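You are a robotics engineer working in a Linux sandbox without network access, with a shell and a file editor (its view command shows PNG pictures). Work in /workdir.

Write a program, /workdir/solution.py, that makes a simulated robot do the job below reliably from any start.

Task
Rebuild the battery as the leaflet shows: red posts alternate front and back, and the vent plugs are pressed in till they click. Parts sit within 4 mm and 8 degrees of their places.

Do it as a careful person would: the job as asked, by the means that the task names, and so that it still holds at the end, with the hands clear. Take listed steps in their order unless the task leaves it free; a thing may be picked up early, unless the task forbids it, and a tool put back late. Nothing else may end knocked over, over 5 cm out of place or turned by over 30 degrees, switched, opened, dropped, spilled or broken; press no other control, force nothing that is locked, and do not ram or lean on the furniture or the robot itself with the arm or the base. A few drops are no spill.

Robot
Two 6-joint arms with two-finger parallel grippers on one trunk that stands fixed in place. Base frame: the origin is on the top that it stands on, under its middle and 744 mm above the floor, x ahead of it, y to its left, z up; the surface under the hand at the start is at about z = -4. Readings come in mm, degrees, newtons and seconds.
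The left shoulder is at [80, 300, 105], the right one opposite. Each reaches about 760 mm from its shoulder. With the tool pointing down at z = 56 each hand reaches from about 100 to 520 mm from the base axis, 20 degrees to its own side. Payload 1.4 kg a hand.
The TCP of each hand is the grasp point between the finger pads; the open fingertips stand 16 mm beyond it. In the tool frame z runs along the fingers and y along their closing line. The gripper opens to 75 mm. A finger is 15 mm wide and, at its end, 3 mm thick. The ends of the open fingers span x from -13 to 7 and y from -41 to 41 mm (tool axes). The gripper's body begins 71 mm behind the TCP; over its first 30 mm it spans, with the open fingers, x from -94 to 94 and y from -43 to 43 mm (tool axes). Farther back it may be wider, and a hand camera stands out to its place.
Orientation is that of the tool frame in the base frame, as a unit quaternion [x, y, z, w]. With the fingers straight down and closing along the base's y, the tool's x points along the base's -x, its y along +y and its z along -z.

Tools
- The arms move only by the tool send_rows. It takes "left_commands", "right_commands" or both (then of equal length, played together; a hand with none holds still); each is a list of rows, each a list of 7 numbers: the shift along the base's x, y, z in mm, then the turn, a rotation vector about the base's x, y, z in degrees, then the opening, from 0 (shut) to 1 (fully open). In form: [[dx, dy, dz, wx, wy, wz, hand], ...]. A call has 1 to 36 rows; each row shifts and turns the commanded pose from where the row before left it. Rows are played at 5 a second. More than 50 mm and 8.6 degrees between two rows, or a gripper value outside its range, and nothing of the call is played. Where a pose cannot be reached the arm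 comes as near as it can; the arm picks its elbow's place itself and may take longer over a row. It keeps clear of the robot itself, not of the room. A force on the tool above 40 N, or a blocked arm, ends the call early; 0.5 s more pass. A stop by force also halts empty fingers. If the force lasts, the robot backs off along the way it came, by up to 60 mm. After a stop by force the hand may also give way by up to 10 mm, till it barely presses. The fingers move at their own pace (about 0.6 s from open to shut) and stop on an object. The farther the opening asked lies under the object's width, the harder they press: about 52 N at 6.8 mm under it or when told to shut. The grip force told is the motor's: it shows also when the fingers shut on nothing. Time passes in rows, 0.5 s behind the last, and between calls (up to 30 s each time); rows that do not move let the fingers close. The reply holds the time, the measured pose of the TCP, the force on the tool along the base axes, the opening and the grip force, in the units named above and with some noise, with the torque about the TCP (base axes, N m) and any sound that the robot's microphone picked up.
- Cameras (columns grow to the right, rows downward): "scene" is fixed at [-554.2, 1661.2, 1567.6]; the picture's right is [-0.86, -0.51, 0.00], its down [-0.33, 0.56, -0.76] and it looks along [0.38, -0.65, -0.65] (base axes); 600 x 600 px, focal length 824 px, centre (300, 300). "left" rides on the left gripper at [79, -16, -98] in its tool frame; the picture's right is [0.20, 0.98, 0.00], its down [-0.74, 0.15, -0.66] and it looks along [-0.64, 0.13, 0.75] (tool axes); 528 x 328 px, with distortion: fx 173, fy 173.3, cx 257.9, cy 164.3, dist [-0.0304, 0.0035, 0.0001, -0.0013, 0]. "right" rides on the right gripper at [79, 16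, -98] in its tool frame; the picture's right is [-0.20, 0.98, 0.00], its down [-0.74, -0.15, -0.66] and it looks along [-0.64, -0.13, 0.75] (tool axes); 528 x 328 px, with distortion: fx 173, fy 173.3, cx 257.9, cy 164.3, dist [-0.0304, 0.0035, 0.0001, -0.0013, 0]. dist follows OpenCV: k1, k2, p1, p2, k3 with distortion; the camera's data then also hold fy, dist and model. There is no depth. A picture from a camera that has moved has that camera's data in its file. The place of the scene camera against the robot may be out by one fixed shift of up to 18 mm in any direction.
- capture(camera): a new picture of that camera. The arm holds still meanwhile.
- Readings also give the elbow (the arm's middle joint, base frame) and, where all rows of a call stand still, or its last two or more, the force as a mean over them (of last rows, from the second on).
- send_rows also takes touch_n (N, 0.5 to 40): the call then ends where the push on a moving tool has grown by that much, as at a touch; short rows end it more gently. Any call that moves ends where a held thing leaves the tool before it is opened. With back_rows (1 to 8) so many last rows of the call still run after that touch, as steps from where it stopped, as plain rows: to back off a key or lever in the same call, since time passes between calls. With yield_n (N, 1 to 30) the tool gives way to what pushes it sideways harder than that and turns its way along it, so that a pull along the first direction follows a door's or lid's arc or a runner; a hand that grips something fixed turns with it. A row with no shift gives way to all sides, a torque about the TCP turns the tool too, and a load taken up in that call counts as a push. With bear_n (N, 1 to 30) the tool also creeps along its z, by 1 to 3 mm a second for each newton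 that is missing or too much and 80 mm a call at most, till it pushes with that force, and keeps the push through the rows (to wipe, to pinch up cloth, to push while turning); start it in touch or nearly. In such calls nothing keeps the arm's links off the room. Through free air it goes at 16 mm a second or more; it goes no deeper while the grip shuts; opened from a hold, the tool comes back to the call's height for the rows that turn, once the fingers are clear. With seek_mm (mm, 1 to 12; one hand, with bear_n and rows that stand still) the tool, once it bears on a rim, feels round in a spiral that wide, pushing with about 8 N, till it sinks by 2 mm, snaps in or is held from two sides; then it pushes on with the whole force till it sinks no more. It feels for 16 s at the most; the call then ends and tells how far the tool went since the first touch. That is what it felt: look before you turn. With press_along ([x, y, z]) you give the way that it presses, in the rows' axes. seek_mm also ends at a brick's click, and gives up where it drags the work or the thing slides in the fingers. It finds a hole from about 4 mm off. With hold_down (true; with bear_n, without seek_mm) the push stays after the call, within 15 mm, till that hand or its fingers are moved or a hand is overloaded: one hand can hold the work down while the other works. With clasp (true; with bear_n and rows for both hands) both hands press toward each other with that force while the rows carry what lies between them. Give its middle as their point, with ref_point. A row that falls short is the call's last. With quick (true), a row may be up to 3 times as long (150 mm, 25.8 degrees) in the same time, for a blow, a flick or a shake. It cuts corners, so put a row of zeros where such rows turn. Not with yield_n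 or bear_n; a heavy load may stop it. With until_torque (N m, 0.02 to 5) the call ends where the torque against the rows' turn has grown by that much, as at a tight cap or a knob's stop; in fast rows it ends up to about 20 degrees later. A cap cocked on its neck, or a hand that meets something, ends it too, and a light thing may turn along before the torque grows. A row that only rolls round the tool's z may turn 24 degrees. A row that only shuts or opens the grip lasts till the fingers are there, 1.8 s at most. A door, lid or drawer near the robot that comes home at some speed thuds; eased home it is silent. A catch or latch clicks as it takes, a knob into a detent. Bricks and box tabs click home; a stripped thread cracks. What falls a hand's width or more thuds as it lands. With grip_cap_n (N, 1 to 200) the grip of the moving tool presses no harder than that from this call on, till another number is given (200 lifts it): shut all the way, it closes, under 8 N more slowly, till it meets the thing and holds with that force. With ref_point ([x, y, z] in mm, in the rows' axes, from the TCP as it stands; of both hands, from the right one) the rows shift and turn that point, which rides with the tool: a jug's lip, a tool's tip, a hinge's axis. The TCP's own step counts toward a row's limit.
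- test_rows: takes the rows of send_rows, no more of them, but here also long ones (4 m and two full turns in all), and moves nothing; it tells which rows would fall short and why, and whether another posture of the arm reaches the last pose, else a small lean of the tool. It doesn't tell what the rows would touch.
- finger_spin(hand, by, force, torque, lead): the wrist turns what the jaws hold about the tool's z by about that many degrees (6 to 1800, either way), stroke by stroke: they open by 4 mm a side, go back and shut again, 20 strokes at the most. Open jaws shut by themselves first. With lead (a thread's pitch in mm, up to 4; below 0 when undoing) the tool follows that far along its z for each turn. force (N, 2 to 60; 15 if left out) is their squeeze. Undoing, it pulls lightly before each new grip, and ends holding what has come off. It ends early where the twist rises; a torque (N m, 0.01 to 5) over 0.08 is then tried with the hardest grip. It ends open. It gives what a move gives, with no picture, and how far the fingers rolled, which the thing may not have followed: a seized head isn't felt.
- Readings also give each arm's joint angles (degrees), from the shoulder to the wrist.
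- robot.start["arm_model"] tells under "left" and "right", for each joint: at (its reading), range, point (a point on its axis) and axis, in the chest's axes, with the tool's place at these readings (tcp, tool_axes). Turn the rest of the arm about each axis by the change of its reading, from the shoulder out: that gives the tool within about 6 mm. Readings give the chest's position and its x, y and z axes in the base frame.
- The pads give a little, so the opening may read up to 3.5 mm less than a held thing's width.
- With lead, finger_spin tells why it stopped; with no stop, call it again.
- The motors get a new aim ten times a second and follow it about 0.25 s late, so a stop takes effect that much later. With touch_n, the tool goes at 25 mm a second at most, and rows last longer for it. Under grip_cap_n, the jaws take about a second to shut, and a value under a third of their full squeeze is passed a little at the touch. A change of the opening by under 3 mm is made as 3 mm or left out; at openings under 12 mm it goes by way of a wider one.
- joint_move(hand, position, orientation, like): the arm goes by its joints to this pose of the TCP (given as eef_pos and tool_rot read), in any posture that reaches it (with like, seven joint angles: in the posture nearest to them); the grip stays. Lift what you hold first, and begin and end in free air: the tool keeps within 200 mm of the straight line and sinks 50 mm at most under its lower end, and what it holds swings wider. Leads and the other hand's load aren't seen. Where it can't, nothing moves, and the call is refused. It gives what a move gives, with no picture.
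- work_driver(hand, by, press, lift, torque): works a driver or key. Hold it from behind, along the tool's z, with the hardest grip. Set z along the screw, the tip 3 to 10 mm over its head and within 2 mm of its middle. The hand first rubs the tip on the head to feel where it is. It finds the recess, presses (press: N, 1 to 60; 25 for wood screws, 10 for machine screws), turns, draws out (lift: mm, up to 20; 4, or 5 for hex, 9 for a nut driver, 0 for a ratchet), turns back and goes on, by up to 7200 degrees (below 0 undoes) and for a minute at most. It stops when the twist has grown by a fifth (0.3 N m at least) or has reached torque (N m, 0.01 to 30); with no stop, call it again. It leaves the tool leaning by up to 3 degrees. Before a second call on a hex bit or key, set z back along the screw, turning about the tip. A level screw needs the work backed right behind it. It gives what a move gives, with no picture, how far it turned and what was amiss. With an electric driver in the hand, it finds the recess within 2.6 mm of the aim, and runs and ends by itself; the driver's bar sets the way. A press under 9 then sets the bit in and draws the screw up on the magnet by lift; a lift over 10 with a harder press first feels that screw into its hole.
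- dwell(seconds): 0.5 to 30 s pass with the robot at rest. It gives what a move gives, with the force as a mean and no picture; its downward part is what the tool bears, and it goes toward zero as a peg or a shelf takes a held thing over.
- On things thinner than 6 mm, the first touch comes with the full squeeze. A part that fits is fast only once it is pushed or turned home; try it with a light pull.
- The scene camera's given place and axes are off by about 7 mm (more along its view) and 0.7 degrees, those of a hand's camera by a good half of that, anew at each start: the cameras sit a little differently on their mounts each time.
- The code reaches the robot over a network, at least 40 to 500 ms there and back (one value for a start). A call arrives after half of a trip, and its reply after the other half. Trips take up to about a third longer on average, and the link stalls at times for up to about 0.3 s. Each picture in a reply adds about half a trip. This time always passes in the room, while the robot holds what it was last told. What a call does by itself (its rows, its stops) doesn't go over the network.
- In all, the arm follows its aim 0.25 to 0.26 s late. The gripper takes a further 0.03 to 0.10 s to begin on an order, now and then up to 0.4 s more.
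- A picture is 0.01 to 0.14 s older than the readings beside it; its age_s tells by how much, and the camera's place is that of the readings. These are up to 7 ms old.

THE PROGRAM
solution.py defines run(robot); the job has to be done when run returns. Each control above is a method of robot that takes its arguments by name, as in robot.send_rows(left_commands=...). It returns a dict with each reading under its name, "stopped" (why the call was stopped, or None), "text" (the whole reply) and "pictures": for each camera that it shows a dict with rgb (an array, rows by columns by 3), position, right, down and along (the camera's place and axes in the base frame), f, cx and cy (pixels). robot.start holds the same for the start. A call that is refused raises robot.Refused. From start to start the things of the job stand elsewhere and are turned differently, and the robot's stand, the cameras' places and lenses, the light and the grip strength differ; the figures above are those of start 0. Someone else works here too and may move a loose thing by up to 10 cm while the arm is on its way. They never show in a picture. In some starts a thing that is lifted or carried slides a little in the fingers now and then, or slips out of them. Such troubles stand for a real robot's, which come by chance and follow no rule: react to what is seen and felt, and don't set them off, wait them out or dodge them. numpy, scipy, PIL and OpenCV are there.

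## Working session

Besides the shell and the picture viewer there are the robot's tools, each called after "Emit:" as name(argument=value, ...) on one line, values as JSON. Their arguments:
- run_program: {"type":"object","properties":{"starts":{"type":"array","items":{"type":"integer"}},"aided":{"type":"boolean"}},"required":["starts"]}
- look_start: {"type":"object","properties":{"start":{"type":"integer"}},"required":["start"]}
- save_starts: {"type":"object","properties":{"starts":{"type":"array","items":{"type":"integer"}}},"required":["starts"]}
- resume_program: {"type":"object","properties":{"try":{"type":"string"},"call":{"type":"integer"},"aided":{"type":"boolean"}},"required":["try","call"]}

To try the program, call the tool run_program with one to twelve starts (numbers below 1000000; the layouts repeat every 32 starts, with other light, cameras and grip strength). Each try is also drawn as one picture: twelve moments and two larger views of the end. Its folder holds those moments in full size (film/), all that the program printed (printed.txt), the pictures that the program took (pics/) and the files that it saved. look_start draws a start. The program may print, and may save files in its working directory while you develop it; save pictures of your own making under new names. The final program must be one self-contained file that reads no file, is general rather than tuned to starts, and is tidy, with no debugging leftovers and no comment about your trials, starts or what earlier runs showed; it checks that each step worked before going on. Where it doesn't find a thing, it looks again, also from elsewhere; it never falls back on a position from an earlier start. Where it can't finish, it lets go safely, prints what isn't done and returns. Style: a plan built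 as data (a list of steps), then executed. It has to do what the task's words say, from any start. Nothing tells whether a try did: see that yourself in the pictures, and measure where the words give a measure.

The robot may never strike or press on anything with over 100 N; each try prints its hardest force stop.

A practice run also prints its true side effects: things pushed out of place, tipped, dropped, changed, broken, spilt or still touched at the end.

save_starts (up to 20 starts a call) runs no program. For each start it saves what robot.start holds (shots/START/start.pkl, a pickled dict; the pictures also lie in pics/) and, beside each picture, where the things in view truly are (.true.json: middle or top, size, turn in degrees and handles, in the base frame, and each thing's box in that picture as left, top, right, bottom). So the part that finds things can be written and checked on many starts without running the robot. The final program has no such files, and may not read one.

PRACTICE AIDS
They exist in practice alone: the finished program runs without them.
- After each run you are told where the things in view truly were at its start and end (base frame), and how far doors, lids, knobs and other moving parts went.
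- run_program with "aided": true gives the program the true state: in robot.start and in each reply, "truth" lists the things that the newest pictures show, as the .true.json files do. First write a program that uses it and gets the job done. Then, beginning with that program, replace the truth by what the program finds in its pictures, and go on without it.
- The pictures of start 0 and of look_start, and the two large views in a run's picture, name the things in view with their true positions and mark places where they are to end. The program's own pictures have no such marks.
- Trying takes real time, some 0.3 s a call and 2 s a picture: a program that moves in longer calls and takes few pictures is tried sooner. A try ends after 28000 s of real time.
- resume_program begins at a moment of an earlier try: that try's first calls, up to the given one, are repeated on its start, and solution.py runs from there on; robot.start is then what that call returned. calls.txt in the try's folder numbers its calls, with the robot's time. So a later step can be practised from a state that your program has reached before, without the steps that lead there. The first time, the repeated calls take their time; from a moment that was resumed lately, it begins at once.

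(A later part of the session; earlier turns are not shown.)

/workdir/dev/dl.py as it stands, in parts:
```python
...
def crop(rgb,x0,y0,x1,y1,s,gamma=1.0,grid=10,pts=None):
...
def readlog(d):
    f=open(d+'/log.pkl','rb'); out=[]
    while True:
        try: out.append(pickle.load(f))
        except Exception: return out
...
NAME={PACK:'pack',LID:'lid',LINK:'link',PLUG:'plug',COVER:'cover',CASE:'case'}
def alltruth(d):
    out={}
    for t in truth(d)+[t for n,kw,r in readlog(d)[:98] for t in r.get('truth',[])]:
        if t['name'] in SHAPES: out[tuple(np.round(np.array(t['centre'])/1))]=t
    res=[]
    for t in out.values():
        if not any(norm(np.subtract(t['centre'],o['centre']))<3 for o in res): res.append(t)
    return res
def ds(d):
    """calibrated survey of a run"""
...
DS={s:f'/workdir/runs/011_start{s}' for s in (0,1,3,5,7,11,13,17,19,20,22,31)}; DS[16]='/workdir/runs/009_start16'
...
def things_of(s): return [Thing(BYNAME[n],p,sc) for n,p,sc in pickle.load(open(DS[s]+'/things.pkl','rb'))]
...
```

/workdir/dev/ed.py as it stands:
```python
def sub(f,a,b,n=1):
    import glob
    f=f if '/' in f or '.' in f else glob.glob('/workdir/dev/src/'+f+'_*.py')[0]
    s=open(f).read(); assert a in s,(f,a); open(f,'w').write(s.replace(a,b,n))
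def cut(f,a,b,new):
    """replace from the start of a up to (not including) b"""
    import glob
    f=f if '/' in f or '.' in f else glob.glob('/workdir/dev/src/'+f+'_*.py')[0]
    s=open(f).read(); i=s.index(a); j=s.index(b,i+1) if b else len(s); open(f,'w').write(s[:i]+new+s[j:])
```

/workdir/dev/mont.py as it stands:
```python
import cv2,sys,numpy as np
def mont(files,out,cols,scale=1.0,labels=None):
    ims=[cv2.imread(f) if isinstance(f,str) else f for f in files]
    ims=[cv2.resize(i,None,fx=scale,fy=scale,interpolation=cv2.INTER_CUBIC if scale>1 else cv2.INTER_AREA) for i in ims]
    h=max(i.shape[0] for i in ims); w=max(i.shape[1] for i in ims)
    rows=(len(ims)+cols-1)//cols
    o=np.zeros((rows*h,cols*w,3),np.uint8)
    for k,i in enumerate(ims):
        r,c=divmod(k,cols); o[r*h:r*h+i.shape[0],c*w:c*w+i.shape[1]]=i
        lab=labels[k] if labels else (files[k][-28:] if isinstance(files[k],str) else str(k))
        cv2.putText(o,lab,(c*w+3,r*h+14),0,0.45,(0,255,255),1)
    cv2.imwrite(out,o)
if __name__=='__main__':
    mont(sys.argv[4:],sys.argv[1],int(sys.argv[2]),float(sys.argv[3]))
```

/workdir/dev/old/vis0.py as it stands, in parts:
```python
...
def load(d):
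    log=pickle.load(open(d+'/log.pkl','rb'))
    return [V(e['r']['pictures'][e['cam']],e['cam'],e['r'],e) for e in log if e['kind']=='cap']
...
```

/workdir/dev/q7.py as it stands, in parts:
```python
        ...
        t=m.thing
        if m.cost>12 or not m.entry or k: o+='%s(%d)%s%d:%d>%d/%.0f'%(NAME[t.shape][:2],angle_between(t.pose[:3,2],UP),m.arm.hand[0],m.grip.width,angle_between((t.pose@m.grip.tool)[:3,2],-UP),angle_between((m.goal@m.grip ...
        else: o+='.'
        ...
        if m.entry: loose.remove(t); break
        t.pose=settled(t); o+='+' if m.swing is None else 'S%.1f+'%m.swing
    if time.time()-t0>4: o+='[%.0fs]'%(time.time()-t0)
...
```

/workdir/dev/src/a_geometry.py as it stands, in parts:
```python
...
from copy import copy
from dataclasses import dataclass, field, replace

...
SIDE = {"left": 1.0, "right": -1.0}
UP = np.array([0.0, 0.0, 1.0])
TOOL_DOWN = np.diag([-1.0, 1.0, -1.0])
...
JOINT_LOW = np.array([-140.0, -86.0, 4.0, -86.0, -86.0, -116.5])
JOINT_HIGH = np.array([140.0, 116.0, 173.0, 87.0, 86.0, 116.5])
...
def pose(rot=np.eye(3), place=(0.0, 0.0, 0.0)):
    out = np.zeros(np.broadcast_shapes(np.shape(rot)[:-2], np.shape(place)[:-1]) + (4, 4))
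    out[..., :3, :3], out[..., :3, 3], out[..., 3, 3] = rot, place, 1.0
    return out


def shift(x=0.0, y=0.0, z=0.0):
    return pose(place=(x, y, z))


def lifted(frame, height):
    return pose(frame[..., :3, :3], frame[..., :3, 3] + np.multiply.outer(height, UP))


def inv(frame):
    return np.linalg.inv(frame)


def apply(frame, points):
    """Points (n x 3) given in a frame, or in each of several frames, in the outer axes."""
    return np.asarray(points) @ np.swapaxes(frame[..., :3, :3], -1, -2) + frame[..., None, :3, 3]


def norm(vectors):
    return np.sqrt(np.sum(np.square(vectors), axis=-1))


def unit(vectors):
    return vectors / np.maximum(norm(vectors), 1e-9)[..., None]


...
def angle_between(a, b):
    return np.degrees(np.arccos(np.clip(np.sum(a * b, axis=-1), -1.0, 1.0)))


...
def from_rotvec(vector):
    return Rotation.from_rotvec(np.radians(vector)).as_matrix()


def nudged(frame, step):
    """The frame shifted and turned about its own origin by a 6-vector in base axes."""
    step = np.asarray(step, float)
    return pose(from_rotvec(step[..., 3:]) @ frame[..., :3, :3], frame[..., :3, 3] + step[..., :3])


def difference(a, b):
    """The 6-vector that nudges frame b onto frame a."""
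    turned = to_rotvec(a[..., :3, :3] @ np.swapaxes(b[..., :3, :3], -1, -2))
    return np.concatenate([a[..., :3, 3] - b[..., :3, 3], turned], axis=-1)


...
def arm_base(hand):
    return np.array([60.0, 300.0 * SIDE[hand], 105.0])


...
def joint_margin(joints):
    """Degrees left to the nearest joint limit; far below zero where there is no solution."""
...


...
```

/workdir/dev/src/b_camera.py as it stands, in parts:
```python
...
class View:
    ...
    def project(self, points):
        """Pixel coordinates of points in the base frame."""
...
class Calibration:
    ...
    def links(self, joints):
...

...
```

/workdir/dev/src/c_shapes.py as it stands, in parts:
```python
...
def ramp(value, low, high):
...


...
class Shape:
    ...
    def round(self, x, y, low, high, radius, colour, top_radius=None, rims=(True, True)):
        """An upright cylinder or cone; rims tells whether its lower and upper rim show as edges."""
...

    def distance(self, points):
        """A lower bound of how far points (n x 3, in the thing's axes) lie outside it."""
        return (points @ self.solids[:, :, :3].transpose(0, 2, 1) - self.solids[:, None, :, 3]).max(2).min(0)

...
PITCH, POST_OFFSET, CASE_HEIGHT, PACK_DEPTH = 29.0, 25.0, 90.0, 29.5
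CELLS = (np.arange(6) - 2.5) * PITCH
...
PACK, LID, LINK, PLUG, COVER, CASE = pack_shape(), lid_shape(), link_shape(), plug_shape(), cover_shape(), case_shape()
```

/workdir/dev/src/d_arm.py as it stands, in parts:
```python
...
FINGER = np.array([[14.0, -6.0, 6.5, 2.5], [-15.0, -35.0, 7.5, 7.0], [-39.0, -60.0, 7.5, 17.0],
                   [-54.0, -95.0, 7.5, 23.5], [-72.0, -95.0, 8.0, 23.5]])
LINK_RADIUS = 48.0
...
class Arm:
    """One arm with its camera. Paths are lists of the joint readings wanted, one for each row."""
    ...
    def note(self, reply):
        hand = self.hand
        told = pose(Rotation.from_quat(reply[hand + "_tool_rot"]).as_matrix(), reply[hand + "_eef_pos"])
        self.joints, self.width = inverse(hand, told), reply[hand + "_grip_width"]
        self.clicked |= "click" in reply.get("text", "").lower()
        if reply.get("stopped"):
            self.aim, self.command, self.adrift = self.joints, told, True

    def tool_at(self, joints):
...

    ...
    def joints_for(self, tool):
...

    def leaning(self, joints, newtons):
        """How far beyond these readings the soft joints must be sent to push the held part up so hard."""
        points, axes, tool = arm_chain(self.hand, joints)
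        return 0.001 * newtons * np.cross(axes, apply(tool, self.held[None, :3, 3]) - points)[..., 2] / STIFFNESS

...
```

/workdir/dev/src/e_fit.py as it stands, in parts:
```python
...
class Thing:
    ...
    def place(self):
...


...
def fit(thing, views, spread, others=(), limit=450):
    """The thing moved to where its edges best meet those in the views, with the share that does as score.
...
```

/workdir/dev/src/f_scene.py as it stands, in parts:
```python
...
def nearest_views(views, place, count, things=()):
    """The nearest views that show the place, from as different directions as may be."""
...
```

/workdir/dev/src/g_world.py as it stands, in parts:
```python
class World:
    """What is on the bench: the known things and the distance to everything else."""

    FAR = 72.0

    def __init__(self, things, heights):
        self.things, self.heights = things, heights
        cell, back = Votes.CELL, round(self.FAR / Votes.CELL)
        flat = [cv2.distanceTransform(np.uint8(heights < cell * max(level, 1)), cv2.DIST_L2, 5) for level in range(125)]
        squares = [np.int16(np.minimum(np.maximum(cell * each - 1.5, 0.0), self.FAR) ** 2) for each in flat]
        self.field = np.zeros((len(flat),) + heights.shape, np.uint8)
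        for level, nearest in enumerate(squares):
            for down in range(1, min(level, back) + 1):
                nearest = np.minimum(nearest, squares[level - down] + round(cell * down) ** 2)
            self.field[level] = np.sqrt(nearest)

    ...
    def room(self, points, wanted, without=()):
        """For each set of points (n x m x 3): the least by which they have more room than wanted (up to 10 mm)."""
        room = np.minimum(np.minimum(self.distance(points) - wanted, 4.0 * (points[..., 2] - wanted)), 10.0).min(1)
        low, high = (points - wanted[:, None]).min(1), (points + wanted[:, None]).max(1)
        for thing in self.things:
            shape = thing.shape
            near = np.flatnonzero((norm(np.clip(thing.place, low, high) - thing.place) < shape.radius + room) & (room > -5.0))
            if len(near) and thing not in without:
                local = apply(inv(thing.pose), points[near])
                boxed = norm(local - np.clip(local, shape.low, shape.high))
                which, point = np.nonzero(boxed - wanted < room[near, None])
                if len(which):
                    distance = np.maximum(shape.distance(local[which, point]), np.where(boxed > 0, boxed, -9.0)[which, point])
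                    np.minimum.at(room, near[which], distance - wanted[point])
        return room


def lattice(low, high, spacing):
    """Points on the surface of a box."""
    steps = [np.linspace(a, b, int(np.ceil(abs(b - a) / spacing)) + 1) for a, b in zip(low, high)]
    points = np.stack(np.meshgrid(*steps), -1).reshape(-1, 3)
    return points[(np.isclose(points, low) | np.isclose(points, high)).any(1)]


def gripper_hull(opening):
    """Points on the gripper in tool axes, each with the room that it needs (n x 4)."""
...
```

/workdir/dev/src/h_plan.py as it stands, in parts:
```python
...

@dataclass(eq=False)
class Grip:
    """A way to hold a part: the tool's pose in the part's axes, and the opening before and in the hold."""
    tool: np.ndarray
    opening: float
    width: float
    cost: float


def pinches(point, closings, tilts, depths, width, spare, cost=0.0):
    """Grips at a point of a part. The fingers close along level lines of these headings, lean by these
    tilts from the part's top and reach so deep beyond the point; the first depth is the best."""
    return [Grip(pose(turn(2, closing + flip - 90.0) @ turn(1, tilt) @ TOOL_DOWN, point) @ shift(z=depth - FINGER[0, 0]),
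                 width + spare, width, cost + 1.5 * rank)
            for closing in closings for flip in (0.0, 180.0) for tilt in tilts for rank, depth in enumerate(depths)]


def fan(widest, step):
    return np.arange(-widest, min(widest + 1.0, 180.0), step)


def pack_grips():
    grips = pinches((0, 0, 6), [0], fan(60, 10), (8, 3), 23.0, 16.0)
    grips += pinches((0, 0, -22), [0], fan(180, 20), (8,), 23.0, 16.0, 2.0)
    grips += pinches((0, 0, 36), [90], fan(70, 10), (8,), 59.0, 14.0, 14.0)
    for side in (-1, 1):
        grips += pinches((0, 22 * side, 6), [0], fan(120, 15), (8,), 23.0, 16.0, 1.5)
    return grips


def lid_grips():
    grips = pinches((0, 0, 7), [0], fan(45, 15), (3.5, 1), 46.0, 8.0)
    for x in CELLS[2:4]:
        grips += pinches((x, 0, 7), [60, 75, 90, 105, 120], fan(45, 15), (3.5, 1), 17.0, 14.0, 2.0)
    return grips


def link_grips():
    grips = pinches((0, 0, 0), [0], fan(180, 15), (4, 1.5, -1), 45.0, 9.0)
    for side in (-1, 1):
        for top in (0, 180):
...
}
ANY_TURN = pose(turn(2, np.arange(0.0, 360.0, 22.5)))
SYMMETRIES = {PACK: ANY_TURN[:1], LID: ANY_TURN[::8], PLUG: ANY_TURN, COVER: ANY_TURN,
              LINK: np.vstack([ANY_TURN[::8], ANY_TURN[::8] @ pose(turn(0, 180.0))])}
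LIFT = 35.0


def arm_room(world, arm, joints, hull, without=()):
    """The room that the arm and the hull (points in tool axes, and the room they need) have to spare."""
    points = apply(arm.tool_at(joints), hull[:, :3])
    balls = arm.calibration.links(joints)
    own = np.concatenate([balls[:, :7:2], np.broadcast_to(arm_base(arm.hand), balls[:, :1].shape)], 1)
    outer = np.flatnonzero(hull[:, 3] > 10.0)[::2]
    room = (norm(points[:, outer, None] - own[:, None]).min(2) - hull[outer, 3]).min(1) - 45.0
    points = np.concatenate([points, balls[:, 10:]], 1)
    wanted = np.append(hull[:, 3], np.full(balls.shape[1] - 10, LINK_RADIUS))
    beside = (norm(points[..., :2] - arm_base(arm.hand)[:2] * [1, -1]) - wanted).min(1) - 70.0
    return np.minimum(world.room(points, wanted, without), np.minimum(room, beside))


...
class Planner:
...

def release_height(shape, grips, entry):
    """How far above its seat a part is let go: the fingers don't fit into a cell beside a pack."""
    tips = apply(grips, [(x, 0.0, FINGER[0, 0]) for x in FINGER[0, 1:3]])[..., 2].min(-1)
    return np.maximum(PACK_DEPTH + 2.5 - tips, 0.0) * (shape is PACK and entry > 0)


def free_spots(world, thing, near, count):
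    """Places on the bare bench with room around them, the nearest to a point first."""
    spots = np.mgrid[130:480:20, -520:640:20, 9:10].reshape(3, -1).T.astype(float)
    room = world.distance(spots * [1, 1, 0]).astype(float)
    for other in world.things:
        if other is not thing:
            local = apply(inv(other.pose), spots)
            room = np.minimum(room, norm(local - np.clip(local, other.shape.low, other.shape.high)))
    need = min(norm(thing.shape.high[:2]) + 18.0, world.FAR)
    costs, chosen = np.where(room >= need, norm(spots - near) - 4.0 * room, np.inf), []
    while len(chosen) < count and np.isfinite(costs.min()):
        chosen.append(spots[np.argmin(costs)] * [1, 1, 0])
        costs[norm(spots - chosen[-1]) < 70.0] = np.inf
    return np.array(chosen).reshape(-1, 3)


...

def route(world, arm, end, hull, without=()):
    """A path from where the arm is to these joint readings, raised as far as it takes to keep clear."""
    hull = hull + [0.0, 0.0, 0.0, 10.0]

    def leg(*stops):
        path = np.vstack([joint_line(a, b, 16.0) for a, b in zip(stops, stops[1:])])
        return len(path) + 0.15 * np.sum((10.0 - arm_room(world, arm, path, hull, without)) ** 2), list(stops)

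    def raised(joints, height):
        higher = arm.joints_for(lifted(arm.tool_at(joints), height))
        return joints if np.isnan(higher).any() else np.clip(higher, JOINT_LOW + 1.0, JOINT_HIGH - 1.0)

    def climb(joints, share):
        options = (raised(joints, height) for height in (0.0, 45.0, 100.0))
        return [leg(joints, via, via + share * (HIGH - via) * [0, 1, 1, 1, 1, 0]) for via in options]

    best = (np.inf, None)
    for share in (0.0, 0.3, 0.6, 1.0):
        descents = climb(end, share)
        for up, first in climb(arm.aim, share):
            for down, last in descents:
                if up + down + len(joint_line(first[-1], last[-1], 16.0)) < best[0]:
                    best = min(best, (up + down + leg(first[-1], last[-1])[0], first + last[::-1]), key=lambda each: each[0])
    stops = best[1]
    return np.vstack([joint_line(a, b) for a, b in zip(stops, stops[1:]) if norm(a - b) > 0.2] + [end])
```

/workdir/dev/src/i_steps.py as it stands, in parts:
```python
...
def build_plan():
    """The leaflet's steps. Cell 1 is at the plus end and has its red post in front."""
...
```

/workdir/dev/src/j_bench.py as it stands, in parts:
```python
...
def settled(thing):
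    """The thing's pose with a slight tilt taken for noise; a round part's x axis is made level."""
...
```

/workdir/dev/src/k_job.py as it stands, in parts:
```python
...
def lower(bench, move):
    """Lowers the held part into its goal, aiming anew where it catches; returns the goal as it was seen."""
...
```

```bash
cd /workdir/dev; python3 - <<'EOF'
from ed import *
cut('g','        flat = [cv2.dist','    def distance','''        self.field, squares = np.zeros((125,) + heights.shape, np.int8), []
        for level, layer in enumerate(self.field):
            solid = heights >= cell * max(level, 1)
            outside, inside = (cell * cv2.distanceTransform(np.uint8(each), cv2.DIST_L2, 5) - 1.5 for each in (~solid, solid))
            squares = [np.clip(outside, 0.0, self.FAR) ** 2] + squares[:back]
            nearest = np.min([each + (cell * down) ** 2 for down, each in enumerate(squares)], 0)
            layer[:] = np.where(solid, -np.minimum(np.minimum(inside, heights - cell * level), self.FAR), np.sqrt(nearest))

''')
sub('g','(room > -5.0))','(room > -self.SQUEEZE))'); sub('g','    FAR = 72.0\n','    FAR, SQUEEZE = 72.0, 7.0\n')
sub('g','''        points = np.stack''','''        points = np.stack''') if False else None
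cut('h','@dataclass(eq=False)\nclass Grip','ANY_TURN =','''@dataclass(eq=False)
class Grip:
    """A way to hold a part: the tool's pose in the part's axes when it is taken and when it is put
    down, and the opening before and in the hold. Only in a hinged grip do the two poses differ."""
    tool: np.ndarray
    final: np.ndarray
    opening: float
    width: float
    cost: float
    hinged: bool


def pinches(point, closings, tilts, depths, width, spare, cost=0.0, lean=0.0, hinged=False):
    """Grips at a point of a part. The fingers close along lines of these headings, are tilted so far
    from the part's top and reach so deep beyond the point; the first depth is the best."""
    def tool(closing, tilt, depth):
        return pose(turn(2, closing - 90.0) @ turn(0, lean) @ turn(1, tilt) @ TOOL_DOWN, point) @ shift(z=depth - FINGER[0, 0])

    return [Grip(tool(closing + flip, tilt, depth), tool(closing + flip, 0.0 if hinged else tilt, depth),
                 width + spare, width, cost + 1.5 * rank, hinged)
            for closing in closings for flip in (0.0, 180.0) for tilt in tilts for rank, depth in enumerate(depths)]


def fan(widest, step):
    return np.arange(-widest, min(widest + 1.0, 180.0), step)


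def pack_grips():
    """A pack is held firmly by its faces. Held by its posts, it swings down until it hangs."""
    grips = pinches((0, 0, 6), [0], fan(60, 10), (8, 3), 23.0, 16.0)
    grips += pinches((0, 0, -22), [0], fan(180, 20), (8,), 23.0, 16.0, 2.0)
    for height, cost in ((40, 4.0), (34, 6.0), (46, 6.0)):
        grips += pinches((0, 0, height), [90], fan(150, 10), (8, 5), 59.0, 13.0, cost, hinged=True)
    for side in (-1, 1):
        grips += pinches((0, 22 * side, 6), [0], fan(120, 15), (8,), 23.0, 16.0, 2.5)
        for skew in fan(45, 15):
            for height, cost in ((40, 8.0), (34, 10.0)):
                grips += pinches((0, POST_OFFSET * side, height), [90 + skew], fan(150, 15), (7,), 9.0, 12.0,
                                 cost + abs(skew) / 10, hinged=True)
    return grips


def lid_grips():
    grips = pinches((0, 0, 7), [0], fan(50, 10), (3.5, 1), 46.0, 8.0)
    for x in CELLS[2:4]:
        grips += pinches((x, 0, 7), ROUND, fan(50, 10), (3.5, 1), 17.0, 8.0, 2.0)
    return grips


def link_grips():
    grips = pinches((0, 0, 0), [0], fan(180, 10), (4, 1.5, -1), 45.0, 9.0)
    for side in (-1, 1):
        for top in (0, 180):
            ring = (side * PITCH / 2, 0, 0)
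            grips += pinches(ring, [50, 70, 90, 110, 130], top + fan(40, 10), (4, 1.5, -1), 16.0, 9.0, 1.0)
            for lean in (-15, 15):
                grips += pinches(ring, [60, 90, 120], top + fan(30, 15), (2, 0), 16.0, 9.0, 9.0, lean)
    return grips


def round_grips(height, depths):
    return (pinches((0, 0, height), ROUND[:1], fan(180, 7.5), depths, 17.8, 9.0)
            + pinches((0, 0, height), ROUND[1:], fan(180, 15), depths, 17.8, 9.0))


def unhindered(shape, grips):
    """The grips in which the part itself is not in the gripper's way."""
    hulls = {width: gripper_hull(width + 1.0) for width in {(grip.width + grip.opening) / 2 for grip in grips}}
    return [grip for grip in grips for hull in [hulls[(grip.width + grip.opening) / 2]]
            if (shape.distance(apply(grip.tool, hull[:, :3])) > np.maximum(hull[:, 3] - 6.0, 1.0)).all()]


ROUND = np.arange(0.0, 180.0, 22.5)
GRIPS = {PACK: unhindered(PACK, pack_grips()), LINK: unhindered(LINK, link_grips()), LID: unhindered(LID, lid_grips()),
         PLUG: round_grips(4.2, (4.5, 2, -0.5)), COVER: round_grips(3.0, (7, 4, 0))}
''')
cut('h','def arm_room','def release_height','''def arm_room(world, arm, joints, hull, without=(), pendant=False):
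    """The room that the arm and the hull (points in tool axes, and the room they need) have to spare,
    with a pack hanging from the fingers if pendant is set."""
    tools, balls = arm.tool_at(joints), arm.calibration.links(joints)
    points = apply(tools, hull[:, :3])
    own = np.concatenate([balls[:, :7:2], np.broadcast_to(arm_base(arm.hand), balls[:, :1].shape)], 1)
    outer = np.flatnonzero(hull[:, 3] > 10.0)[::2]
    room = (norm(points[:, outer, None] - own[:, None]).min(2) - hull[outer, 3]).min(1) - 45.0
    balls = np.concatenate([balls[:, 10:]] + [tools[:, None, :3, 3] - 58.0 * UP] * pendant, 1)
    points, wanted = np.concatenate([points, balls], 1), np.append(hull[:, 3], np.full(balls.shape[1], LINK_RADIUS))
    beside = (norm(points[..., :2] - arm_base(arm.hand)[:2] * [1, -1]) - wanted).min(1) - 52.0
    return np.minimum(world.room(points, wanted, without), np.minimum(room, beside))


def posture_costs(arm, tools, rises):
    """How awkward it is to hold the tool so and to raise it by so much; infinite where that can't be done."""
    tilt, margin = angle_between(tools[..., :3, 2], -UP), np.zeros(tools.shape[:-2])
    able = (tilt < 76.0) & (np.abs(tools[..., 2, 1]) < 0.72)
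    for poses in (tools, lifted(tools, rises)):
        margins = joint_margin(arm.joints_for(poses[able]))
        margin[able] = margins if poses is tools else np.minimum(margins, margin[able])
        able &= margin > 1.5
    return np.where(able, (tilt / 25.0) ** 2 + 0.25 * np.maximum(8.0 - margin, 0.0), np.inf)


def crowding_costs(world, arm, tools, openings, rises, without):
    """How tight it is for the gripper at these poses and on its way up from them; infinite where it won't fit."""
    costs = np.zeros(len(tools))
    for opening in set(openings):
        which = np.flatnonzero(np.equal(openings, opening))
        _, first, same = np.unique(np.round(tools[which].reshape(-1, 16), 2) + 0.0, True, True, axis=0)
        room, hull = np.full(len(first), 10.0), gripper_hull(opening)
        for share in (0.0, 0.4, 1.0):
            free = np.flatnonzero(room > -world.SQUEEZE)
            for batch in (free[k:k + 200] for k in range(0, len(free), 200)):
                joints = arm.joints_for(lifted(tools, share * rises)[which[first[batch]]])
                room[batch] = np.minimum(room[batch], arm_room(world, arm, joints, hull, without))
        cost = 4.0 / (1.0 + np.maximum(room, 0.0)) - 5.0 * np.minimum(room, 0.0)
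        costs[which] = np.where(room > -world.SQUEEZE, cost, np.inf)[same.ravel()]
    return costs


@dataclass
class Move:
    """One part taken from where it is to a goal, in one grip. It enters the goal over the last entry mm."""
    cost: float
    thing: Thing
    arm: Arm
    grip: Grip
    goal: np.ndarray
    entry: float


def first_rise(grip, tool):
    return max(HANG_HEIGHT - tool[2, 3], 25.0) if grip.hinged else LIFT


class Planner:
    """Finds the moves that are open for one thing."""

    def __init__(self, world, arms, thing, ignored=(), hinged=False):
        self.world, self.thing, self.without = world, thing, (thing, *ignored)
        grips = np.array([grip for grip in GRIPS[thing.shape] if grip.hinged == hinged])
        tools = thing.pose @ np.array([grip.tool for grip in grips])
        rises = np.array([first_rise(grip, tool) for grip, tool in zip(grips, tools)])
        self.starts = []
        for arm in arms:
            costs = posture_costs(arm, tools, rises) + [grip.cost for grip in grips]
            for hand, tool in thing.failures:
                steps = difference(tools, tool)
                costs += 1.0 + 8.0 * (hand == arm.hand) * ramp(-norm(steps[:, 3:]) - norm(steps[:, :3]), -50.0, -5.0)
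            able = np.flatnonzero(np.isfinite(costs))
            costs[able] += crowding_costs(world, arm, tools[able], [grip.opening for grip in grips[able]], rises[able],
                                          self.without)
            able = np.flatnonzero(costs < costs.min() + 18.0)
            if len(able):
                self.starts.append((arm, grips[able], costs[able]))

    def moves(self, goals, entry, checks):
        """The best move of each arm to each of these poses, best first."""
        found = []
        for arm, grips, start_costs in self.starts:
            finals = np.array([grip.final for grip in grips])
            short = release_height(self.thing.shape, finals, entry)
            rises, widths = np.maximum(entry + 14.0 - short, 25.0), np.array([grip.width + 5.0 for grip in grips])
            start_costs = start_costs + np.where(short < 42.0, 0.05 * short, np.inf)
            for batch in np.array_split(goals, len(goals) * len(grips) // 8000 + 1):
                tools = lifted(batch[:, None] @ finals, short)
                costs = start_costs + (2.0 if entry else 1.0) * posture_costs(arm, tools, rises)
                goal, grip = np.nonzero(np.isfinite(costs) & (np.argsort(np.argsort(costs, 1), 1) < checks))
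                costs = costs[goal, grip] + crowding_costs(self.world, arm, tools[goal, grip], widths[grip], rises[grip],
                                                           self.without)
                for k in set(goal[np.isfinite(costs)]):
                    best = np.argmin(np.where(goal == k, costs, np.inf))
                    found.append(Move(costs[best], self.thing, arm, grips[grip[best]], batch[k], entry))
        return sorted(found, key=lambda move: move.cost)


''')
sub('h','LIFT = 35.0','LIFT, HANG_HEIGHT = 35.0, 130.0')
cut('h','def free_spots','def route','''def elbow_room(world, thing, points):
    """How far points on the bench (... x 3) are from everything but the thing."""
    room = world.distance(points).astype(float)
    for other in world.things:
        if other is not thing:
            local = apply(inv(other.pose), points + 9.0 * UP)
            room = np.minimum(room, norm(local - np.clip(local, other.shape.low, other.shape.high)))
    return room


def resting_poses(world, thing, rest, near, count=8):
    """Poses in which the thing can be put down on the bare bench in this way, on a few spots near a point."""
    spots = np.mgrid[130:480:20, -520:640:20, 0:1].reshape(3, -1).T.astype(float)
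    room = elbow_room(world, thing, spots)
    costs, found = np.where(room > thing.shape.high[:2].min() + 14.0, norm(spots - near) - 4.0 * room, np.inf), []
    turns, outline = turn(2, np.arange(0.0, 360.0, 30.0)) @ rest, lattice(thing.shape.low, thing.shape.high, 20.0)
    while len(found) < count and np.isfinite(costs.min()):
        spot = spots[np.argmin(costs)]
        poses = pose(turns, spot - UP * (thing.shape.edges[:, :3] @ rest[2]).min())
        poses = poses[elbow_room(world, thing, apply(poses, outline) * [1, 1, 0]).min(1) > 12.0]
        found += [poses] * bool(len(poses))
        costs[norm(spots - spot) < (70.0 if len(poses) else 25.0)] = np.inf
    return np.vstack(found + [np.zeros((0, 4, 4))])


def tilt_to_go(shape, rot):
    tilt = angle_between(rot[:3, 2], UP)
    return min(tilt, 180.0 - tilt) if shape is LINK else tilt


def relays(world, planner, seat):
    """A few good moves that put the thing down on the bench, no further from upright than it is now.
    A small part that is let go aslant tips onto its nearest face."""
    thing = planner.thing
    for rest in (turn(0, tilt) for tilt in RELAY_TILTS[thing.shape]):
        if tilt_to_go(thing.shape, rest) < tilt_to_go(thing.shape, thing.pose) + 10.0:
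            moves = planner.moves(resting_poses(world, thing, rest, 0.7 * seat[:3, 3] + 0.3 * thing.place), 0.0, 6)
            for _ in range(8):
                if moves:
                    yield moves[0]
                    steps = difference(np.array([move.goal for move in moves]), moves[0].goal)
                    moves = [move for move, step in zip(moves, steps) if norm(step * [1, 1, 1, 2, 2, 2]) > 110.0]


def next_move(world, arms, things, seat, entry):
    """The move that takes one of the things to the seat, or else one after which it can be gripped anew."""
    shape = things[0].shape
    seats, planners = seat @ SYMMETRIES[shape], []
    checks, best, total = 300 // len(seats), None, np.inf
    for thing in things:
        if total > 7.0:
            planners.append(Planner(world, arms, thing))
            for move in planners[-1].moves(seats, entry, checks)[:1]:
                if move.cost < total:
                    best, total = move, move.cost
    if total > 18.0 and shape is PACK:
        planners += [Planner(world, arms, thing, hinged=True) for thing in things]
    for planner in planners:
        for move in relays(world, planner, seat) if total > 18.0 and planner.starts else ():
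            if move.cost + 9.0 < total:
                onward = Planner(world, arms, Thing(shape, move.goal), [move.thing]).moves(seats, entry, checks // 3)
                detour = 30.0 + 0.3 * tilt_to_go(shape, move.goal) + 0.05 * norm(move.goal[:3, 3] - seat[:3, 3])
                cost = move.cost + 3.0 + min([detour] + [each.cost for each in onward])
                if cost < total:
                    best, total = move, cost
    return best


''')
sub('h','LIFT, HANG_HEIGHT','''RELAY_TILTS = {PACK: (0,), LID: (0,), LINK: (0, 180, 25, -25, 155, -155), PLUG: (0, 90, 115), COVER: (0, 90, 115)}
LIFT, HANG_HEIGHT''')
sub('h','def route(world, arm, end, hull, without=()):','def route(world, arm, end, hull, without, pendant):')
sub('h','arm_room(world, arm, path, hull, without))','arm_room(world, arm, path, hull, without, pendant))')
sub('a','import dataclass, field, replace','import dataclass, field')
sub('q7.py',"o+='+' if m.swing is None else 'S%.1f+'%m.swing","o+='+'")
sub('q7.py',"(m.goal@m.grip.tool)","(m.goal@m.grip.final)")
sub('q7.py',"        t.pose=settled(t); o+=","        if t.shape in (PLUG,COVER,LINK):\n            a=angle_between(t.pose[:3,2],UP); t.pose=pose(from_rotvec(unit(np.cross(UP,t.pose[:3,2]))*(round(a/90)*90-a))@t.pose[:3,:3],t.place); t.pose[2,3]-=apply(t.pose,t.shape.edges[:,:3])[:,2].min()\n        t.pose=settled(t); o+=")
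EOF
python3 q7.py 0 1 3 5 7 11 13 > o1 2>&1 & python3 q7.py 16 17 19 20 22 31 > o2 2>&1; wait; cat o1 o2
```

```text
== 0 . . . . . pa(0)l23:45>44/16 li(6)r17:6>0/3+li(0)r46:10>10/3+li(0)r46:10>10/3+li(0)r46:10>10/3+li(0)r46:10>10/3+ . . . . . . . . . . pl(180)r17:30>35/4+pl(90)l17:29>59/15 .
== 1 . . . . pa(0)l23:0>0/1+pa(0)l23:10>9/4 pa(74)l9:54>0/17+pa(0)l23:10>9/5 . . . . . li(12)r45:12>0/3+li(0)l45:10>9/4 . . . . . . .
== 3 . . . . . pa(91)l59:10>0/7+pa(0)l23:10>10/5 . . . . . . . . . . . . .
== 5 . . . . pa(0)l23:20>19/2+pa(0)l23:10>10/5 pa(89)l59:30>0/7+pa(0)l23:10>10/6 . . . . . li(0)r45:40>40/14 . . . . . pl(90)l17:45>45/12 co(89)r17:30>60/18
== 7 . . . . . pa(80)r59:29>0/9+pa(0)r23:10>10/4 . . . . . li(0)r16:14>15/22 . . . . . FAILplug(151)[ 291. -360.   14.] .
== 11 . . . . pa(71)l9:51>0/14+pa(0)l23:10>9/4 pa(0)l9:60>0/17+pa(0)l23:10>9/4 li(6)r46:6>0/1+li(0)l46:10>9/3 . . . . . . . . . . . .
== 13 . . . . pa(0)l59:59>0/10+pa(0)l23:10>9/4 FAILpack(90)[492. 365.  12.] . . . . . li(0)l16:10>9/26 . . . . . . .
== 16 . . . . pa(0)r23:45>45/16 pa(0)l23:0>0/1+pa(0)r23:10>10/5 . . . . . . . . . . . . .
== 17 . . . pa(0)l23:39>40/6+pa(0)l23:10>9/5 . pa(0)l9:60>0/19+pa(0)l23:10>9/5 . . . . . none . . . . . . .
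== 19 . . pa(0)l23:0>0/1+pa(0)l23:10>9/4 . pa(0)l23:59>59/12+pa(0)l23:10>9/4 pa(80)l59:49>0/15+pa(0)l23:10>9/4 . . . . . none . . . . . . .
== 20 . . . . pa(0)l23:40>40/8+pa(0)l23:10>9/4 pa(0)l23:40>40/7+pa(0)l23:10>9/4 . . . . . li(90)l45:30>35/6+li(0)l45:10>9/4 . . . . . . .
== 22 . . . pa(0)l23:0>0/1+pa(0)r23:10>10/5 pa(90)l59:40>0/9+pa(0)r23:10>10/5 pa(0)l9:44>0/12+pa(0)r23:10>10/4 . . . . . li(0)r16:9>9/12 . . . . . pl(179)r17:44>19/11+pl(90)r17:37>52/14 .
== 31 . . . . . pa(69)l59:20>0/8+pa(0)l23:10>9/5 li(0)r46:0>0/1+li(0)l46:10>9/3 . . . . . . . . . . pl(88)l17:9>7/7+pl(90)r17:45>44/13 .
```

```bash
cd /workdir/dev; cat > q13.py <<'EOF'
from dl import *
ims=[];lab=[]
for s,sh,sel in ((5,COVER,lambda t:1),(7,PLUG,lambda t:t.pose[2,2]<0),(13,PACK,lambda t:t.pose[2,2]<.5)):
    vs,cal,G=ds(s); th=things_of(s); t=[t for t in th if t.shape is sh and sel(t)][0]; print(t.pose, [(x['centre'],x['tilt']) for x in alltruth(DS[s]) if norm(apply(G,[t.place])[0]-x['centre'])<12])
    for v in nearest_views(vs,t.place,7,[o for o in th if o is not t]):
        c=v.project(t.place[None])[0]; r=70 if sh is PACK else 22; x0=int(np.clip(c[0]-r,0,528-2*r));y0=int(np.clip(c[1]-r,0,328-2*r))
        ims.append(crop(v.rgb,x0,y0,x0+2*r,y0+2*r,220/(2*r),.8,0,v.project(apply(t.pose,[[0,0,-10.5]])))); lab.append('%.1f'%(unit(v.pose[:3,3]-t.place)@-t.pose[:3,2]))
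mont(ims,'/workdir/view/a.png',7,1,lab)
EOF
python3 q13.py
```

```text
[[  -0.99    0.11   -0.08  300.03]
 [  -0.09   -0.12    0.99 -352.12]
 [   0.09    0.99    0.13    9.41]
 [   0.      0.      0.      1.  ]] [([304.0, -353.0, 1.0], 88)]
[[  -0.84    0.47    0.25  290.66]
 [   0.54    0.74    0.41 -359.67]
 [   0.01    0.48   -0.88   13.7 ]
 [   0.      0.      0.      1.  ]] [([292.0, -361.0, 10.0], 143)]
[[  0.04   0.74  -0.67 491.78]
 [ -0.02  -0.67  -0.74 364.76]
 [ -1.     0.04  -0.01  12.03]
 [  0.     0.     0.     1.  ]] [([498.0, 361.0, 10.0], 90)]
```

View /workdir/view/a.png

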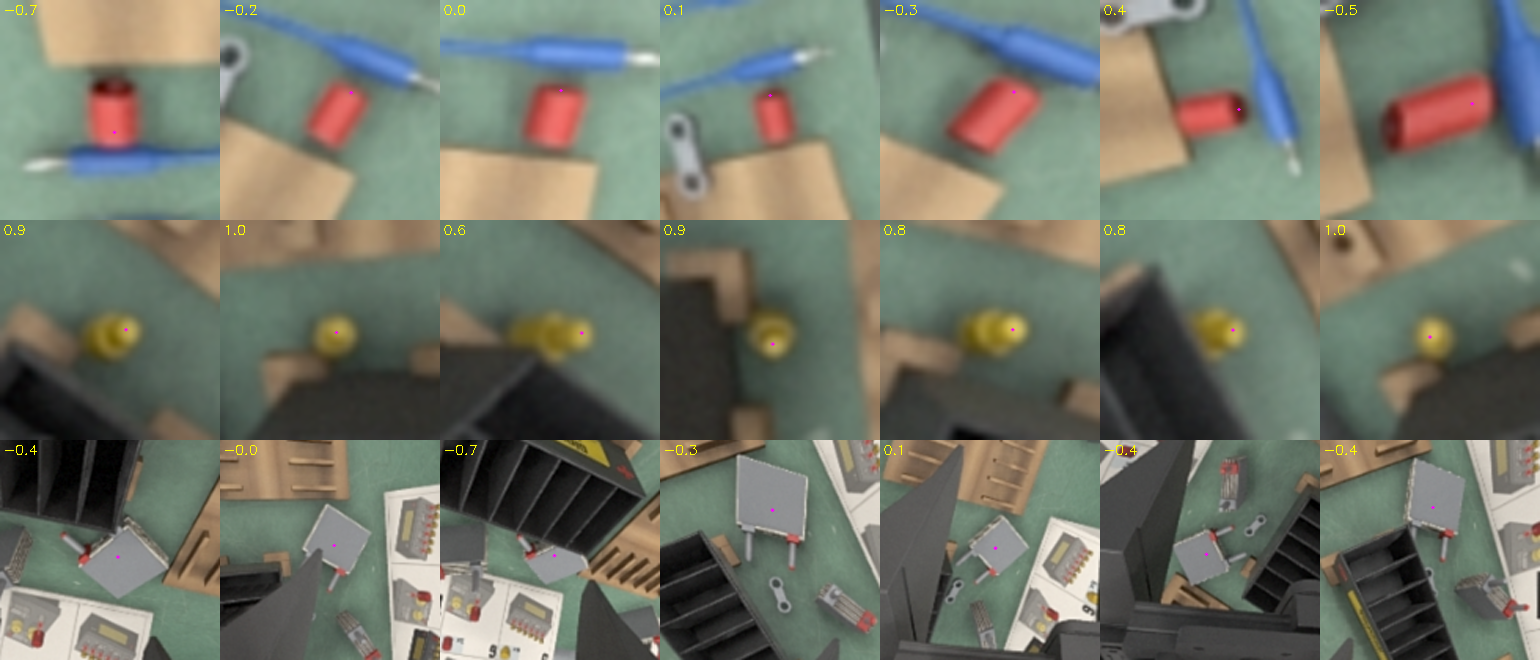

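```bash
cd /workdir/dev; python3 - <<'EOF'
from ed import *
sub('h','''    def tool(closing, tilt, depth):
        return pose(turn(2, closing - 90.0) @ turn(0, lean)''','''    def tool(closing, askew, tilt, depth):
        return pose(turn(2, closing - 90.0) @ turn(0, askew)''')
sub('h',"Grip(tool(closing + flip, tilt, depth), tool(closing + flip, 0.0 if hinged else tilt, depth),","Grip(tool(closing + flip, lean, tilt, depth), tool(closing + flip, 0.0, 0.0 if hinged else tilt, depth),")
sub('h','''Only in a hinged grip do the two poses differ."""''','''The poses differ where the part turns in the fingers."""''')
sub('h','''    return (pinches((0, 0, height), ROUND[:1], fan(180, 7.5), depths, 17.8, 9.0)
            + pinches((0, 0, height), ROUND[1:], fan(180, 15), depths, 17.8, 9.0))
''','''    grips = pinches((0, 0, height), ROUND[:1], fan(180, 7.5), depths, 17.8, 9.0)
    grips += pinches((0, 0, height), ROUND[1:], fan(180, 15), depths, 17.8, 9.0)
    for lean in (-20, 20):
        grips += pinches((0, 0, height), ROUND, fan(180, 15), depths[1:], 17.8, 11.0, 9.0, lean)
    return grips
''')
cut('h','def posture_costs','def crowding','''def posture_costs(arm, tools, rises, give=0.0):
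    """How awkward it is to hold the tool so and to raise it by so much, while its tilt may give by some
    degrees; infinite where that can't be done."""
    tilt, margin = angle_between(tools[..., :3, 2], -UP), np.full(tools.shape[:-2], 8.0)
    able = (tilt < 76.0) & (np.abs(tools[..., 2, 1]) < 0.72)
    for poses, slack in ((tools, 0.0), (lifted(tools, rises), give)):
        margin[able] = np.minimum(joint_margin(arm.joints_for(poses[able])) + slack, margin[able])
        able &= margin > 1.5
    return np.where(able, (tilt / 25.0) ** 2 + 0.25 * (8.0 - margin), np.inf)


''')
sub('h','costs = posture_costs(arm, tools, rises) + [grip','costs = posture_costs(arm, tools, rises, 20.0 * hinged) + [grip')
sub('d','''    def leaning(self''','''    def eased(self, tool):
        """The pose at the same place, tilted as far as it takes to keep the joints within their limits."""
        for _ in range(6):
            joints = np.clip(self.joints_for(tool), JOINT_LOW + 1.5, JOINT_HIGH - 1.5)
            tool = tool if np.isnan(joints).any() else pose(self.tool_at(joints)[:3, :3], tool[:3, 3])
        return tool

    def leaning(self''')
sub('d','''self.clicked |= "click" in reply.get("text", "").lower()''','''self.clicked |= any(sound in reply.get("text", "") for sound in ("snap", "click"))''')
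EOF
cat > q14.py <<'EOF'
from dl import *
class FR:
    def __init__(s,d): s.start=readlog(d)[0][2]
def setup(s):
  Ps,err,G=pickle.load(open(DS[s]+'/cal.pkl','rb')); r=FR(DS[s]); arms=[Arm(r,h) for h in SIDE]
  for a in arms: a.calibration.errors=err[a.hand]
  th=[t for t in things_of(s) if t.score>.45]
  for t in th: t.pose=settled(t)
  return arms,th,World(th,np.load(DS[s]+'/H.npy'))
arms,th,W=setup(0); plan=build_plan()
for t,st in zip([t for t in th if t.shape is PACK],plan): t.pose=th[0].pose@st.seat
print(th[0].pose,th[1].pose); P=Planner(W,arms,th[1]); print([(a.hand,len(g),c.min()) for a,g,c in P.starts]); seat=th[0].pose@plan[6].seat
for a in arms:
    T=seat@np.array([g.final for g in GRIPS[LID]]); print(a.hand,posture_costs(a,T,40.).min())
print(np.unique(resting_poses(W,th[1],np.eye(3),.7*seat[:3,3]+.3*th[1].place)[:,:2,3],axis=0,return_counts=True))
for m in relays(W,P,seat): print(m.cost,m.goal[:3,3],[x.cost for x in Planner(W,arms,Thing(LID,m.goal),[m.thing]).moves(seat@SYMMETRIES[LID],26,50)])
print({NAME[k]:len(v) for k,v in GRIPS.items()})
EOF
python3 q14.py; python3 q7.py 7 13
```

```text
[[ -0.09   1.     0.   301.07]
 [ -1.    -0.09  -0.   209.39]
 [ -0.    -0.     1.    90.  ]
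 [  0.     0.     0.     1.  ]] [[  -0.85   -0.52   -0.01  422.95]
 [   0.52   -0.84   -0.12 -179.82]
 [   0.06   -0.1     0.99   21.34]
 [   0.      0.      0.      1.  ]]
[('right', 97, np.float64(0.4372893164457587))]
left 0.15999999994041014
right inf
(array([[ 130.,  520.],
       [ 130.,  620.],
       [ 470., -340.],
       [ 470., -260.]]), array([2, 8, 2, 2]))
1.465773624884977 [ 470. -340.   12.] []
2.8009256800821225 [ 470. -260.   12.] []
{'pack': 1102, 'link': 880, 'lid': 190, 'plug': 2832, 'cover': 2832}
== 7 . . . . . pa(80)r59:29>0/9+pa(0)r23:10>10/4 . . . . . li(0)r16:14>0/14 . . . . . pl(151)r17:17>35/18+pl(90)r17:44>44/15 .
== 13 . . . . pa(0)l59:59>0/10+pa(0)l23:10>9/4 FAILpack(90)[492. 365.  12.] . . . . . li(0)l16:10>9/26 . . . . . . .
```

```bash
cd /workdir/dev; sed -i '/^arms,th,W=setup(0)/,$d' q14.py; cat > q15.py <<'EOF'
from q14 import *
arms,th,W=setup(0); plan=build_plan(); seat=th[0].pose@plan[6].seat; a=arms[1]
for g in pinches((14.5,0,7),[67.5,90],[30,40,50,60],(3.5,),17.,8.):
    T=seat@g.final; print(len(unhindered(LID,[g])),a.joints_for(T),a.joints_for(lifted(T,40.)))
arms,th,W=setup(13); t=[t for t in th if t.shape is PACK and t.pose[2,2]<.5][0]; a=arms[0]
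for x,st in zip([x for x in th if x.shape is PACK and x is not t],plan): x.pose=th[0].pose@st.seat
gs=[g for g in GRIPS[PACK] if g.hinged]; T=t.pose@np.array([g.tool for g in gs]); c=posture_costs(a,T,110.,20.); res=[]
for k in np.flatnonzero(np.isfinite(c)):
    h=gripper_hull(gs[k].opening); j=a.joints_for(T[k])[None]; W.SQUEEZE=99; r=W.room(apply(T[k],h[:,:3])[:,None],np.zeros(1),[t]); res.append((arm_room(W,a,j,h,[t])[0].round(1),gs[k].width,j[0].round(),T[k][:3,2]))
for r in sorted(res,key=lambda r:-r[0])[:6]: print(r)
print(th[0].pose, [(NAME[x.shape],x.place) for x in th if norm(x.place-t.place)<130])
EOF
python3 q15.py
```

```text
0 [ 63.22  28.38  83.43  39.46  -0.4  183.19] [ 63.16  27.56  75.52  48.18  -0.37 183.24]
0 [ 63.29  23.35  98.23  19.62  -0.61 183.11] [ 63.23  21.12  91.97  28.1   -0.57 183.16]
0 [ 63.36  21.52 109.94  -0.32  -0.84 183.07] [ 63.3   17.9  104.96   8.27  -0.78 183.11]
0 [ 63.44  23.07 118.72 -20.69  -1.07 183.08] [ 63.37  17.96 115.02 -11.9   -1.01 183.12]
0 [nan nan nan nan nan nan] [nan nan nan nan nan nan]
0 [nan nan nan nan nan nan] [nan nan nan nan nan nan]
0 [nan nan nan nan nan nan] [nan nan nan nan nan nan]
0 [nan nan nan nan nan nan] [nan nan nan nan nan nan]
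0 [  56.95   31.83   77.83   44.66   13.64 -151.37] [  56.89   31.37   69.43   53.52   13.67 -151.32]
0 [  55.66   26.95   92.35   25.72   18.37 -152.95] [  55.6    25.02   85.86   34.15   18.4  -152.9 ]
0 [  54.58   25.02  103.93    6.36   22.77 -155.67] [  54.52   21.76   98.83   14.73   22.81 -155.62]
0 [  53.8    26.2   112.82  -14.     26.52 -159.59] [  53.74   21.54  109.05   -5.58   26.57 -159.56]
0 [nan nan nan nan nan nan] [nan nan nan nan nan nan]
0 [nan nan nan nan nan nan] [nan nan nan nan nan nan]
0 [nan nan nan nan nan nan] [nan nan nan nan nan nan]
0 [nan nan nan nan nan nan] [nan nan nan nan nan nan]
(np.float64(-5.8), 9.0, array([-3., 46., 64., 71., 23., 46.]), array([-0.01,  0.36, -0.93]))
(np.float64(-9.0), 59.0, array([ 7., 41., 72., 66.,  2., 37.]), array([ 0., -0., -1.]))
(np.float64(-10.0), 59.0, array([ 7., 40., 74., 65.,  2., 38.]), array([ 0., -0., -1.]))
(np.float64(-12.0), 59.0, array([ 7., 41., 73., 66.,  2., 37.]), array([ 0., -0., -1.]))
(np.float64(-12.0), 59.0, array([ 7., 40., 75., 65.,  2., 38.]), array([ 0., -0., -1.]))
(np.float64(-22.1), 9.0, array([ 1., 37., 81., 62., 23., 42.]), array([-0.01,  0.36, -0.93]))
[[ -0.16   0.99  -0.   361.82]
 [ -0.99  -0.16   0.   285.44]
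 [  0.     0.     1.    90.  ]
 [  0.     0.     0.     1.  ]] [('pack', array([373.45, 357.  ,  60.5 ])), ('pack', array([491.78, 364.76,  12.03])), ('link', array([441.28, 289.96,   6.51]))]
```

```bash
cd /workdir/dev; python3 - <<'EOF'
from ed import *
cut('d','    def eased','    def leaning','''    def eased(self, tools):
        """These poses (n x 4 x 4), each tilted outward as far as it takes for the arm to reach it."""
        outward = np.hstack([0 * tools[:, :3, 3], unit(np.cross(tools[:, :3, 3] - arm_base(self.hand), UP))])
        for _ in range(5):
            tools = nudged(tools, 7.0 * outward * (joint_margin(self.joints_for(tools)) < 2.0)[:, None])
        return tools

''')
cut('h','def posture_costs','@dataclass\nclass Move','''def posture_costs(arm, tools, tops):
    """How awkward it is to hold the tool so and to raise it to the tops; infinite where that can't be done."""
    tilt, margin = angle_between(tools[..., :3, 2], -UP), np.full(tools.shape[:-2], 8.0)
    able = (tilt < 76.0) & (np.abs(tools[..., 2, 1]) < 0.72)
    for poses in (tools, tops):
        margin[able] = np.minimum(joint_margin(arm.joints_for(poses[able])), margin[able])
        able &= margin > 1.5
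    return np.where(able, (tilt / 25.0) ** 2 + 0.25 * (8.0 - margin), np.inf)


def crowding_costs(world, arm, tools, tops, openings, without):
    """How tight it is for the gripper at these poses and on its way up from them; infinite where it won't fit."""
    costs = np.zeros(len(tools))
    for opening in set(openings):
        which = np.flatnonzero(np.equal(openings, opening))
        _, first, same = np.unique(np.round(tools[which].reshape(-1, 16), 2) + 0.0, True, True, axis=0)
        room, hull = np.full(len(first), 10.0), gripper_hull(opening)
        lows, ways = tools[which[first]], difference(tops[which[first]], tools[which[first]])
        for share in (0.0, 0.3, 1.0):
            free = np.flatnonzero(room > -world.SQUEEZE)
            for batch in (free[k:k + 200] for k in range(0, len(free), 200)):
                joints = np.nan_to_num(arm.joints_for(nudged(lows[batch], share * ways[batch])))
                room[batch] = np.minimum(room[batch], arm_room(world, arm, joints, hull, without))
        cost = 4.0 / (1.0 + np.maximum(room, 0.0)) - 5.0 * np.minimum(room, 0.0)
        costs[which] = np.where(room > -world.SQUEEZE, cost, np.inf)[same.ravel()]
    return costs


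''')
cut('h','def first_rise','class Planner','''def raised(arm, tools, hinged):
    """Where the tool goes first with a part taken at these poses: a hinged pack must come to hang free."""
    return arm.eased(lifted(tools, np.maximum(HANG_HEIGHT - tools[:, 2, 3], 25.0))) if hinged else lifted(tools, LIFT)


''')
sub('h','''        rises = np.array([first_rise(grip, tool) for grip, tool in zip(grips, tools)])
''','')
sub('h','''            costs = posture_costs(arm, tools, rises, 20.0 * hinged) + [grip''','''            tops = raised(arm, tools, hinged)
            costs = posture_costs(arm, tools, tops) + [grip''')
sub('h','''tools[able], [grip.opening for grip in grips[able]], rises[able],
''','''tools[able], tops[able], [grip.opening for grip in grips[able]],
''')
sub('h','''                costs = start_costs + (2.0 if entry else 1.0) * posture_costs(arm, tools, rises)''','''                tops = lifted(tools, rises)
                costs = start_costs + (2.0 if entry else 1.0) * posture_costs(arm, tools, tops)''')
sub('h','tools[goal, grip], widths[grip], rises[grip],','tools[goal, grip], tops[goal, grip], widths[grip],')
sub('h','def raised(joints, height):','def higher(joints, height):'); sub('h','options = (raised(joints','options = (higher(joints')
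sub('h','''        higher = arm.joints_for(lifted(arm.tool_at(joints), height))
        return joints if np.isnan(higher).any() else np.clip(higher, JOINT''','''        above = arm.joints_for(arm.eased(lifted(arm.tool_at(joints[None]), height))[0]) if height else joints
        return joints if np.isnan(above).any() else np.clip(above, JOINT''')
sub('h','np.maximum(hull[:, 3] - 6.0, 1.0)','np.maximum(hull[:, 3] - 6.0, 0.3)')
EOF
cat > q15.py <<'EOF'
from q14 import *
arms,th,W=setup(0); plan=build_plan(); seat=th[0].pose@plan[6].seat; a=arms[1]
for g in pinches((14.5,0,7),[67.5,90],[-30,-40,-50,30,40,50],(3.5,1),17.,8.):
    T=seat@g.final
    if joint_margin(a.joints_for(T))>0: print(len(unhindered(LID,[g])),a.joints_for(T),a.joints_for(lifted(T,40.)))
EOF
python3 q15.py; python3 q7.py 13
```

```text
0 [63.06 52.67 32.25 66.32 -0.33  3.33] [nan nan nan nan nan nan]
1 [63.06 52.32 32.39 66.54 -0.33  3.33] [nan nan nan nan nan nan]
0 [63.11 36.78 64.43 39.94 -0.5   3.25] [63.06 38.08 53.14 49.93 -0.46  3.29]
0 [63.11 36.35 64.69 40.11 -0.5   3.25] [63.06 37.68 53.36 50.11 -0.46  3.29]
0 [63.17 28.3  83.57 19.21 -0.69  3.2 ] [63.11 27.47 75.68 27.93 -0.64  3.24]
0 [63.17 27.81 83.94 19.34 -0.69  3.2 ] [63.11 27.   76.01 28.07 -0.64  3.24]
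0 [60.91 58.55 20.66 74.24 11.79 25.  ] [nan nan nan nan nan nan]
1 [60.85 58.28 20.66 74.53 11.81 25.06] [nan nan nan nan nan nan]
0 [59.49 39.53 59.44 45.01 16.05 23.82] [59.44 41.58 46.77 55.65 16.08 23.86]
0 [59.41 39.15 59.65 45.21 16.1  23.89] [59.36 41.23 46.92 55.87 16.13 23.93]
0 [58.06 31.03 78.8  24.45 20.23 21.74] [58.   30.53 70.44 33.31 20.27 21.78]
0 [57.95 30.59 79.11 24.61 20.31 21.82] [57.89 30.12 70.71 33.49 20.35 21.86]
== 13 . . . . pa(0)l59:49>0/9+pa(0)l23:10>9/4 pa(90)l59:9>0/23+pa(0)l23:10>9/4 . . . . . li(0)l16:10>9/26 . . . . . . .
```

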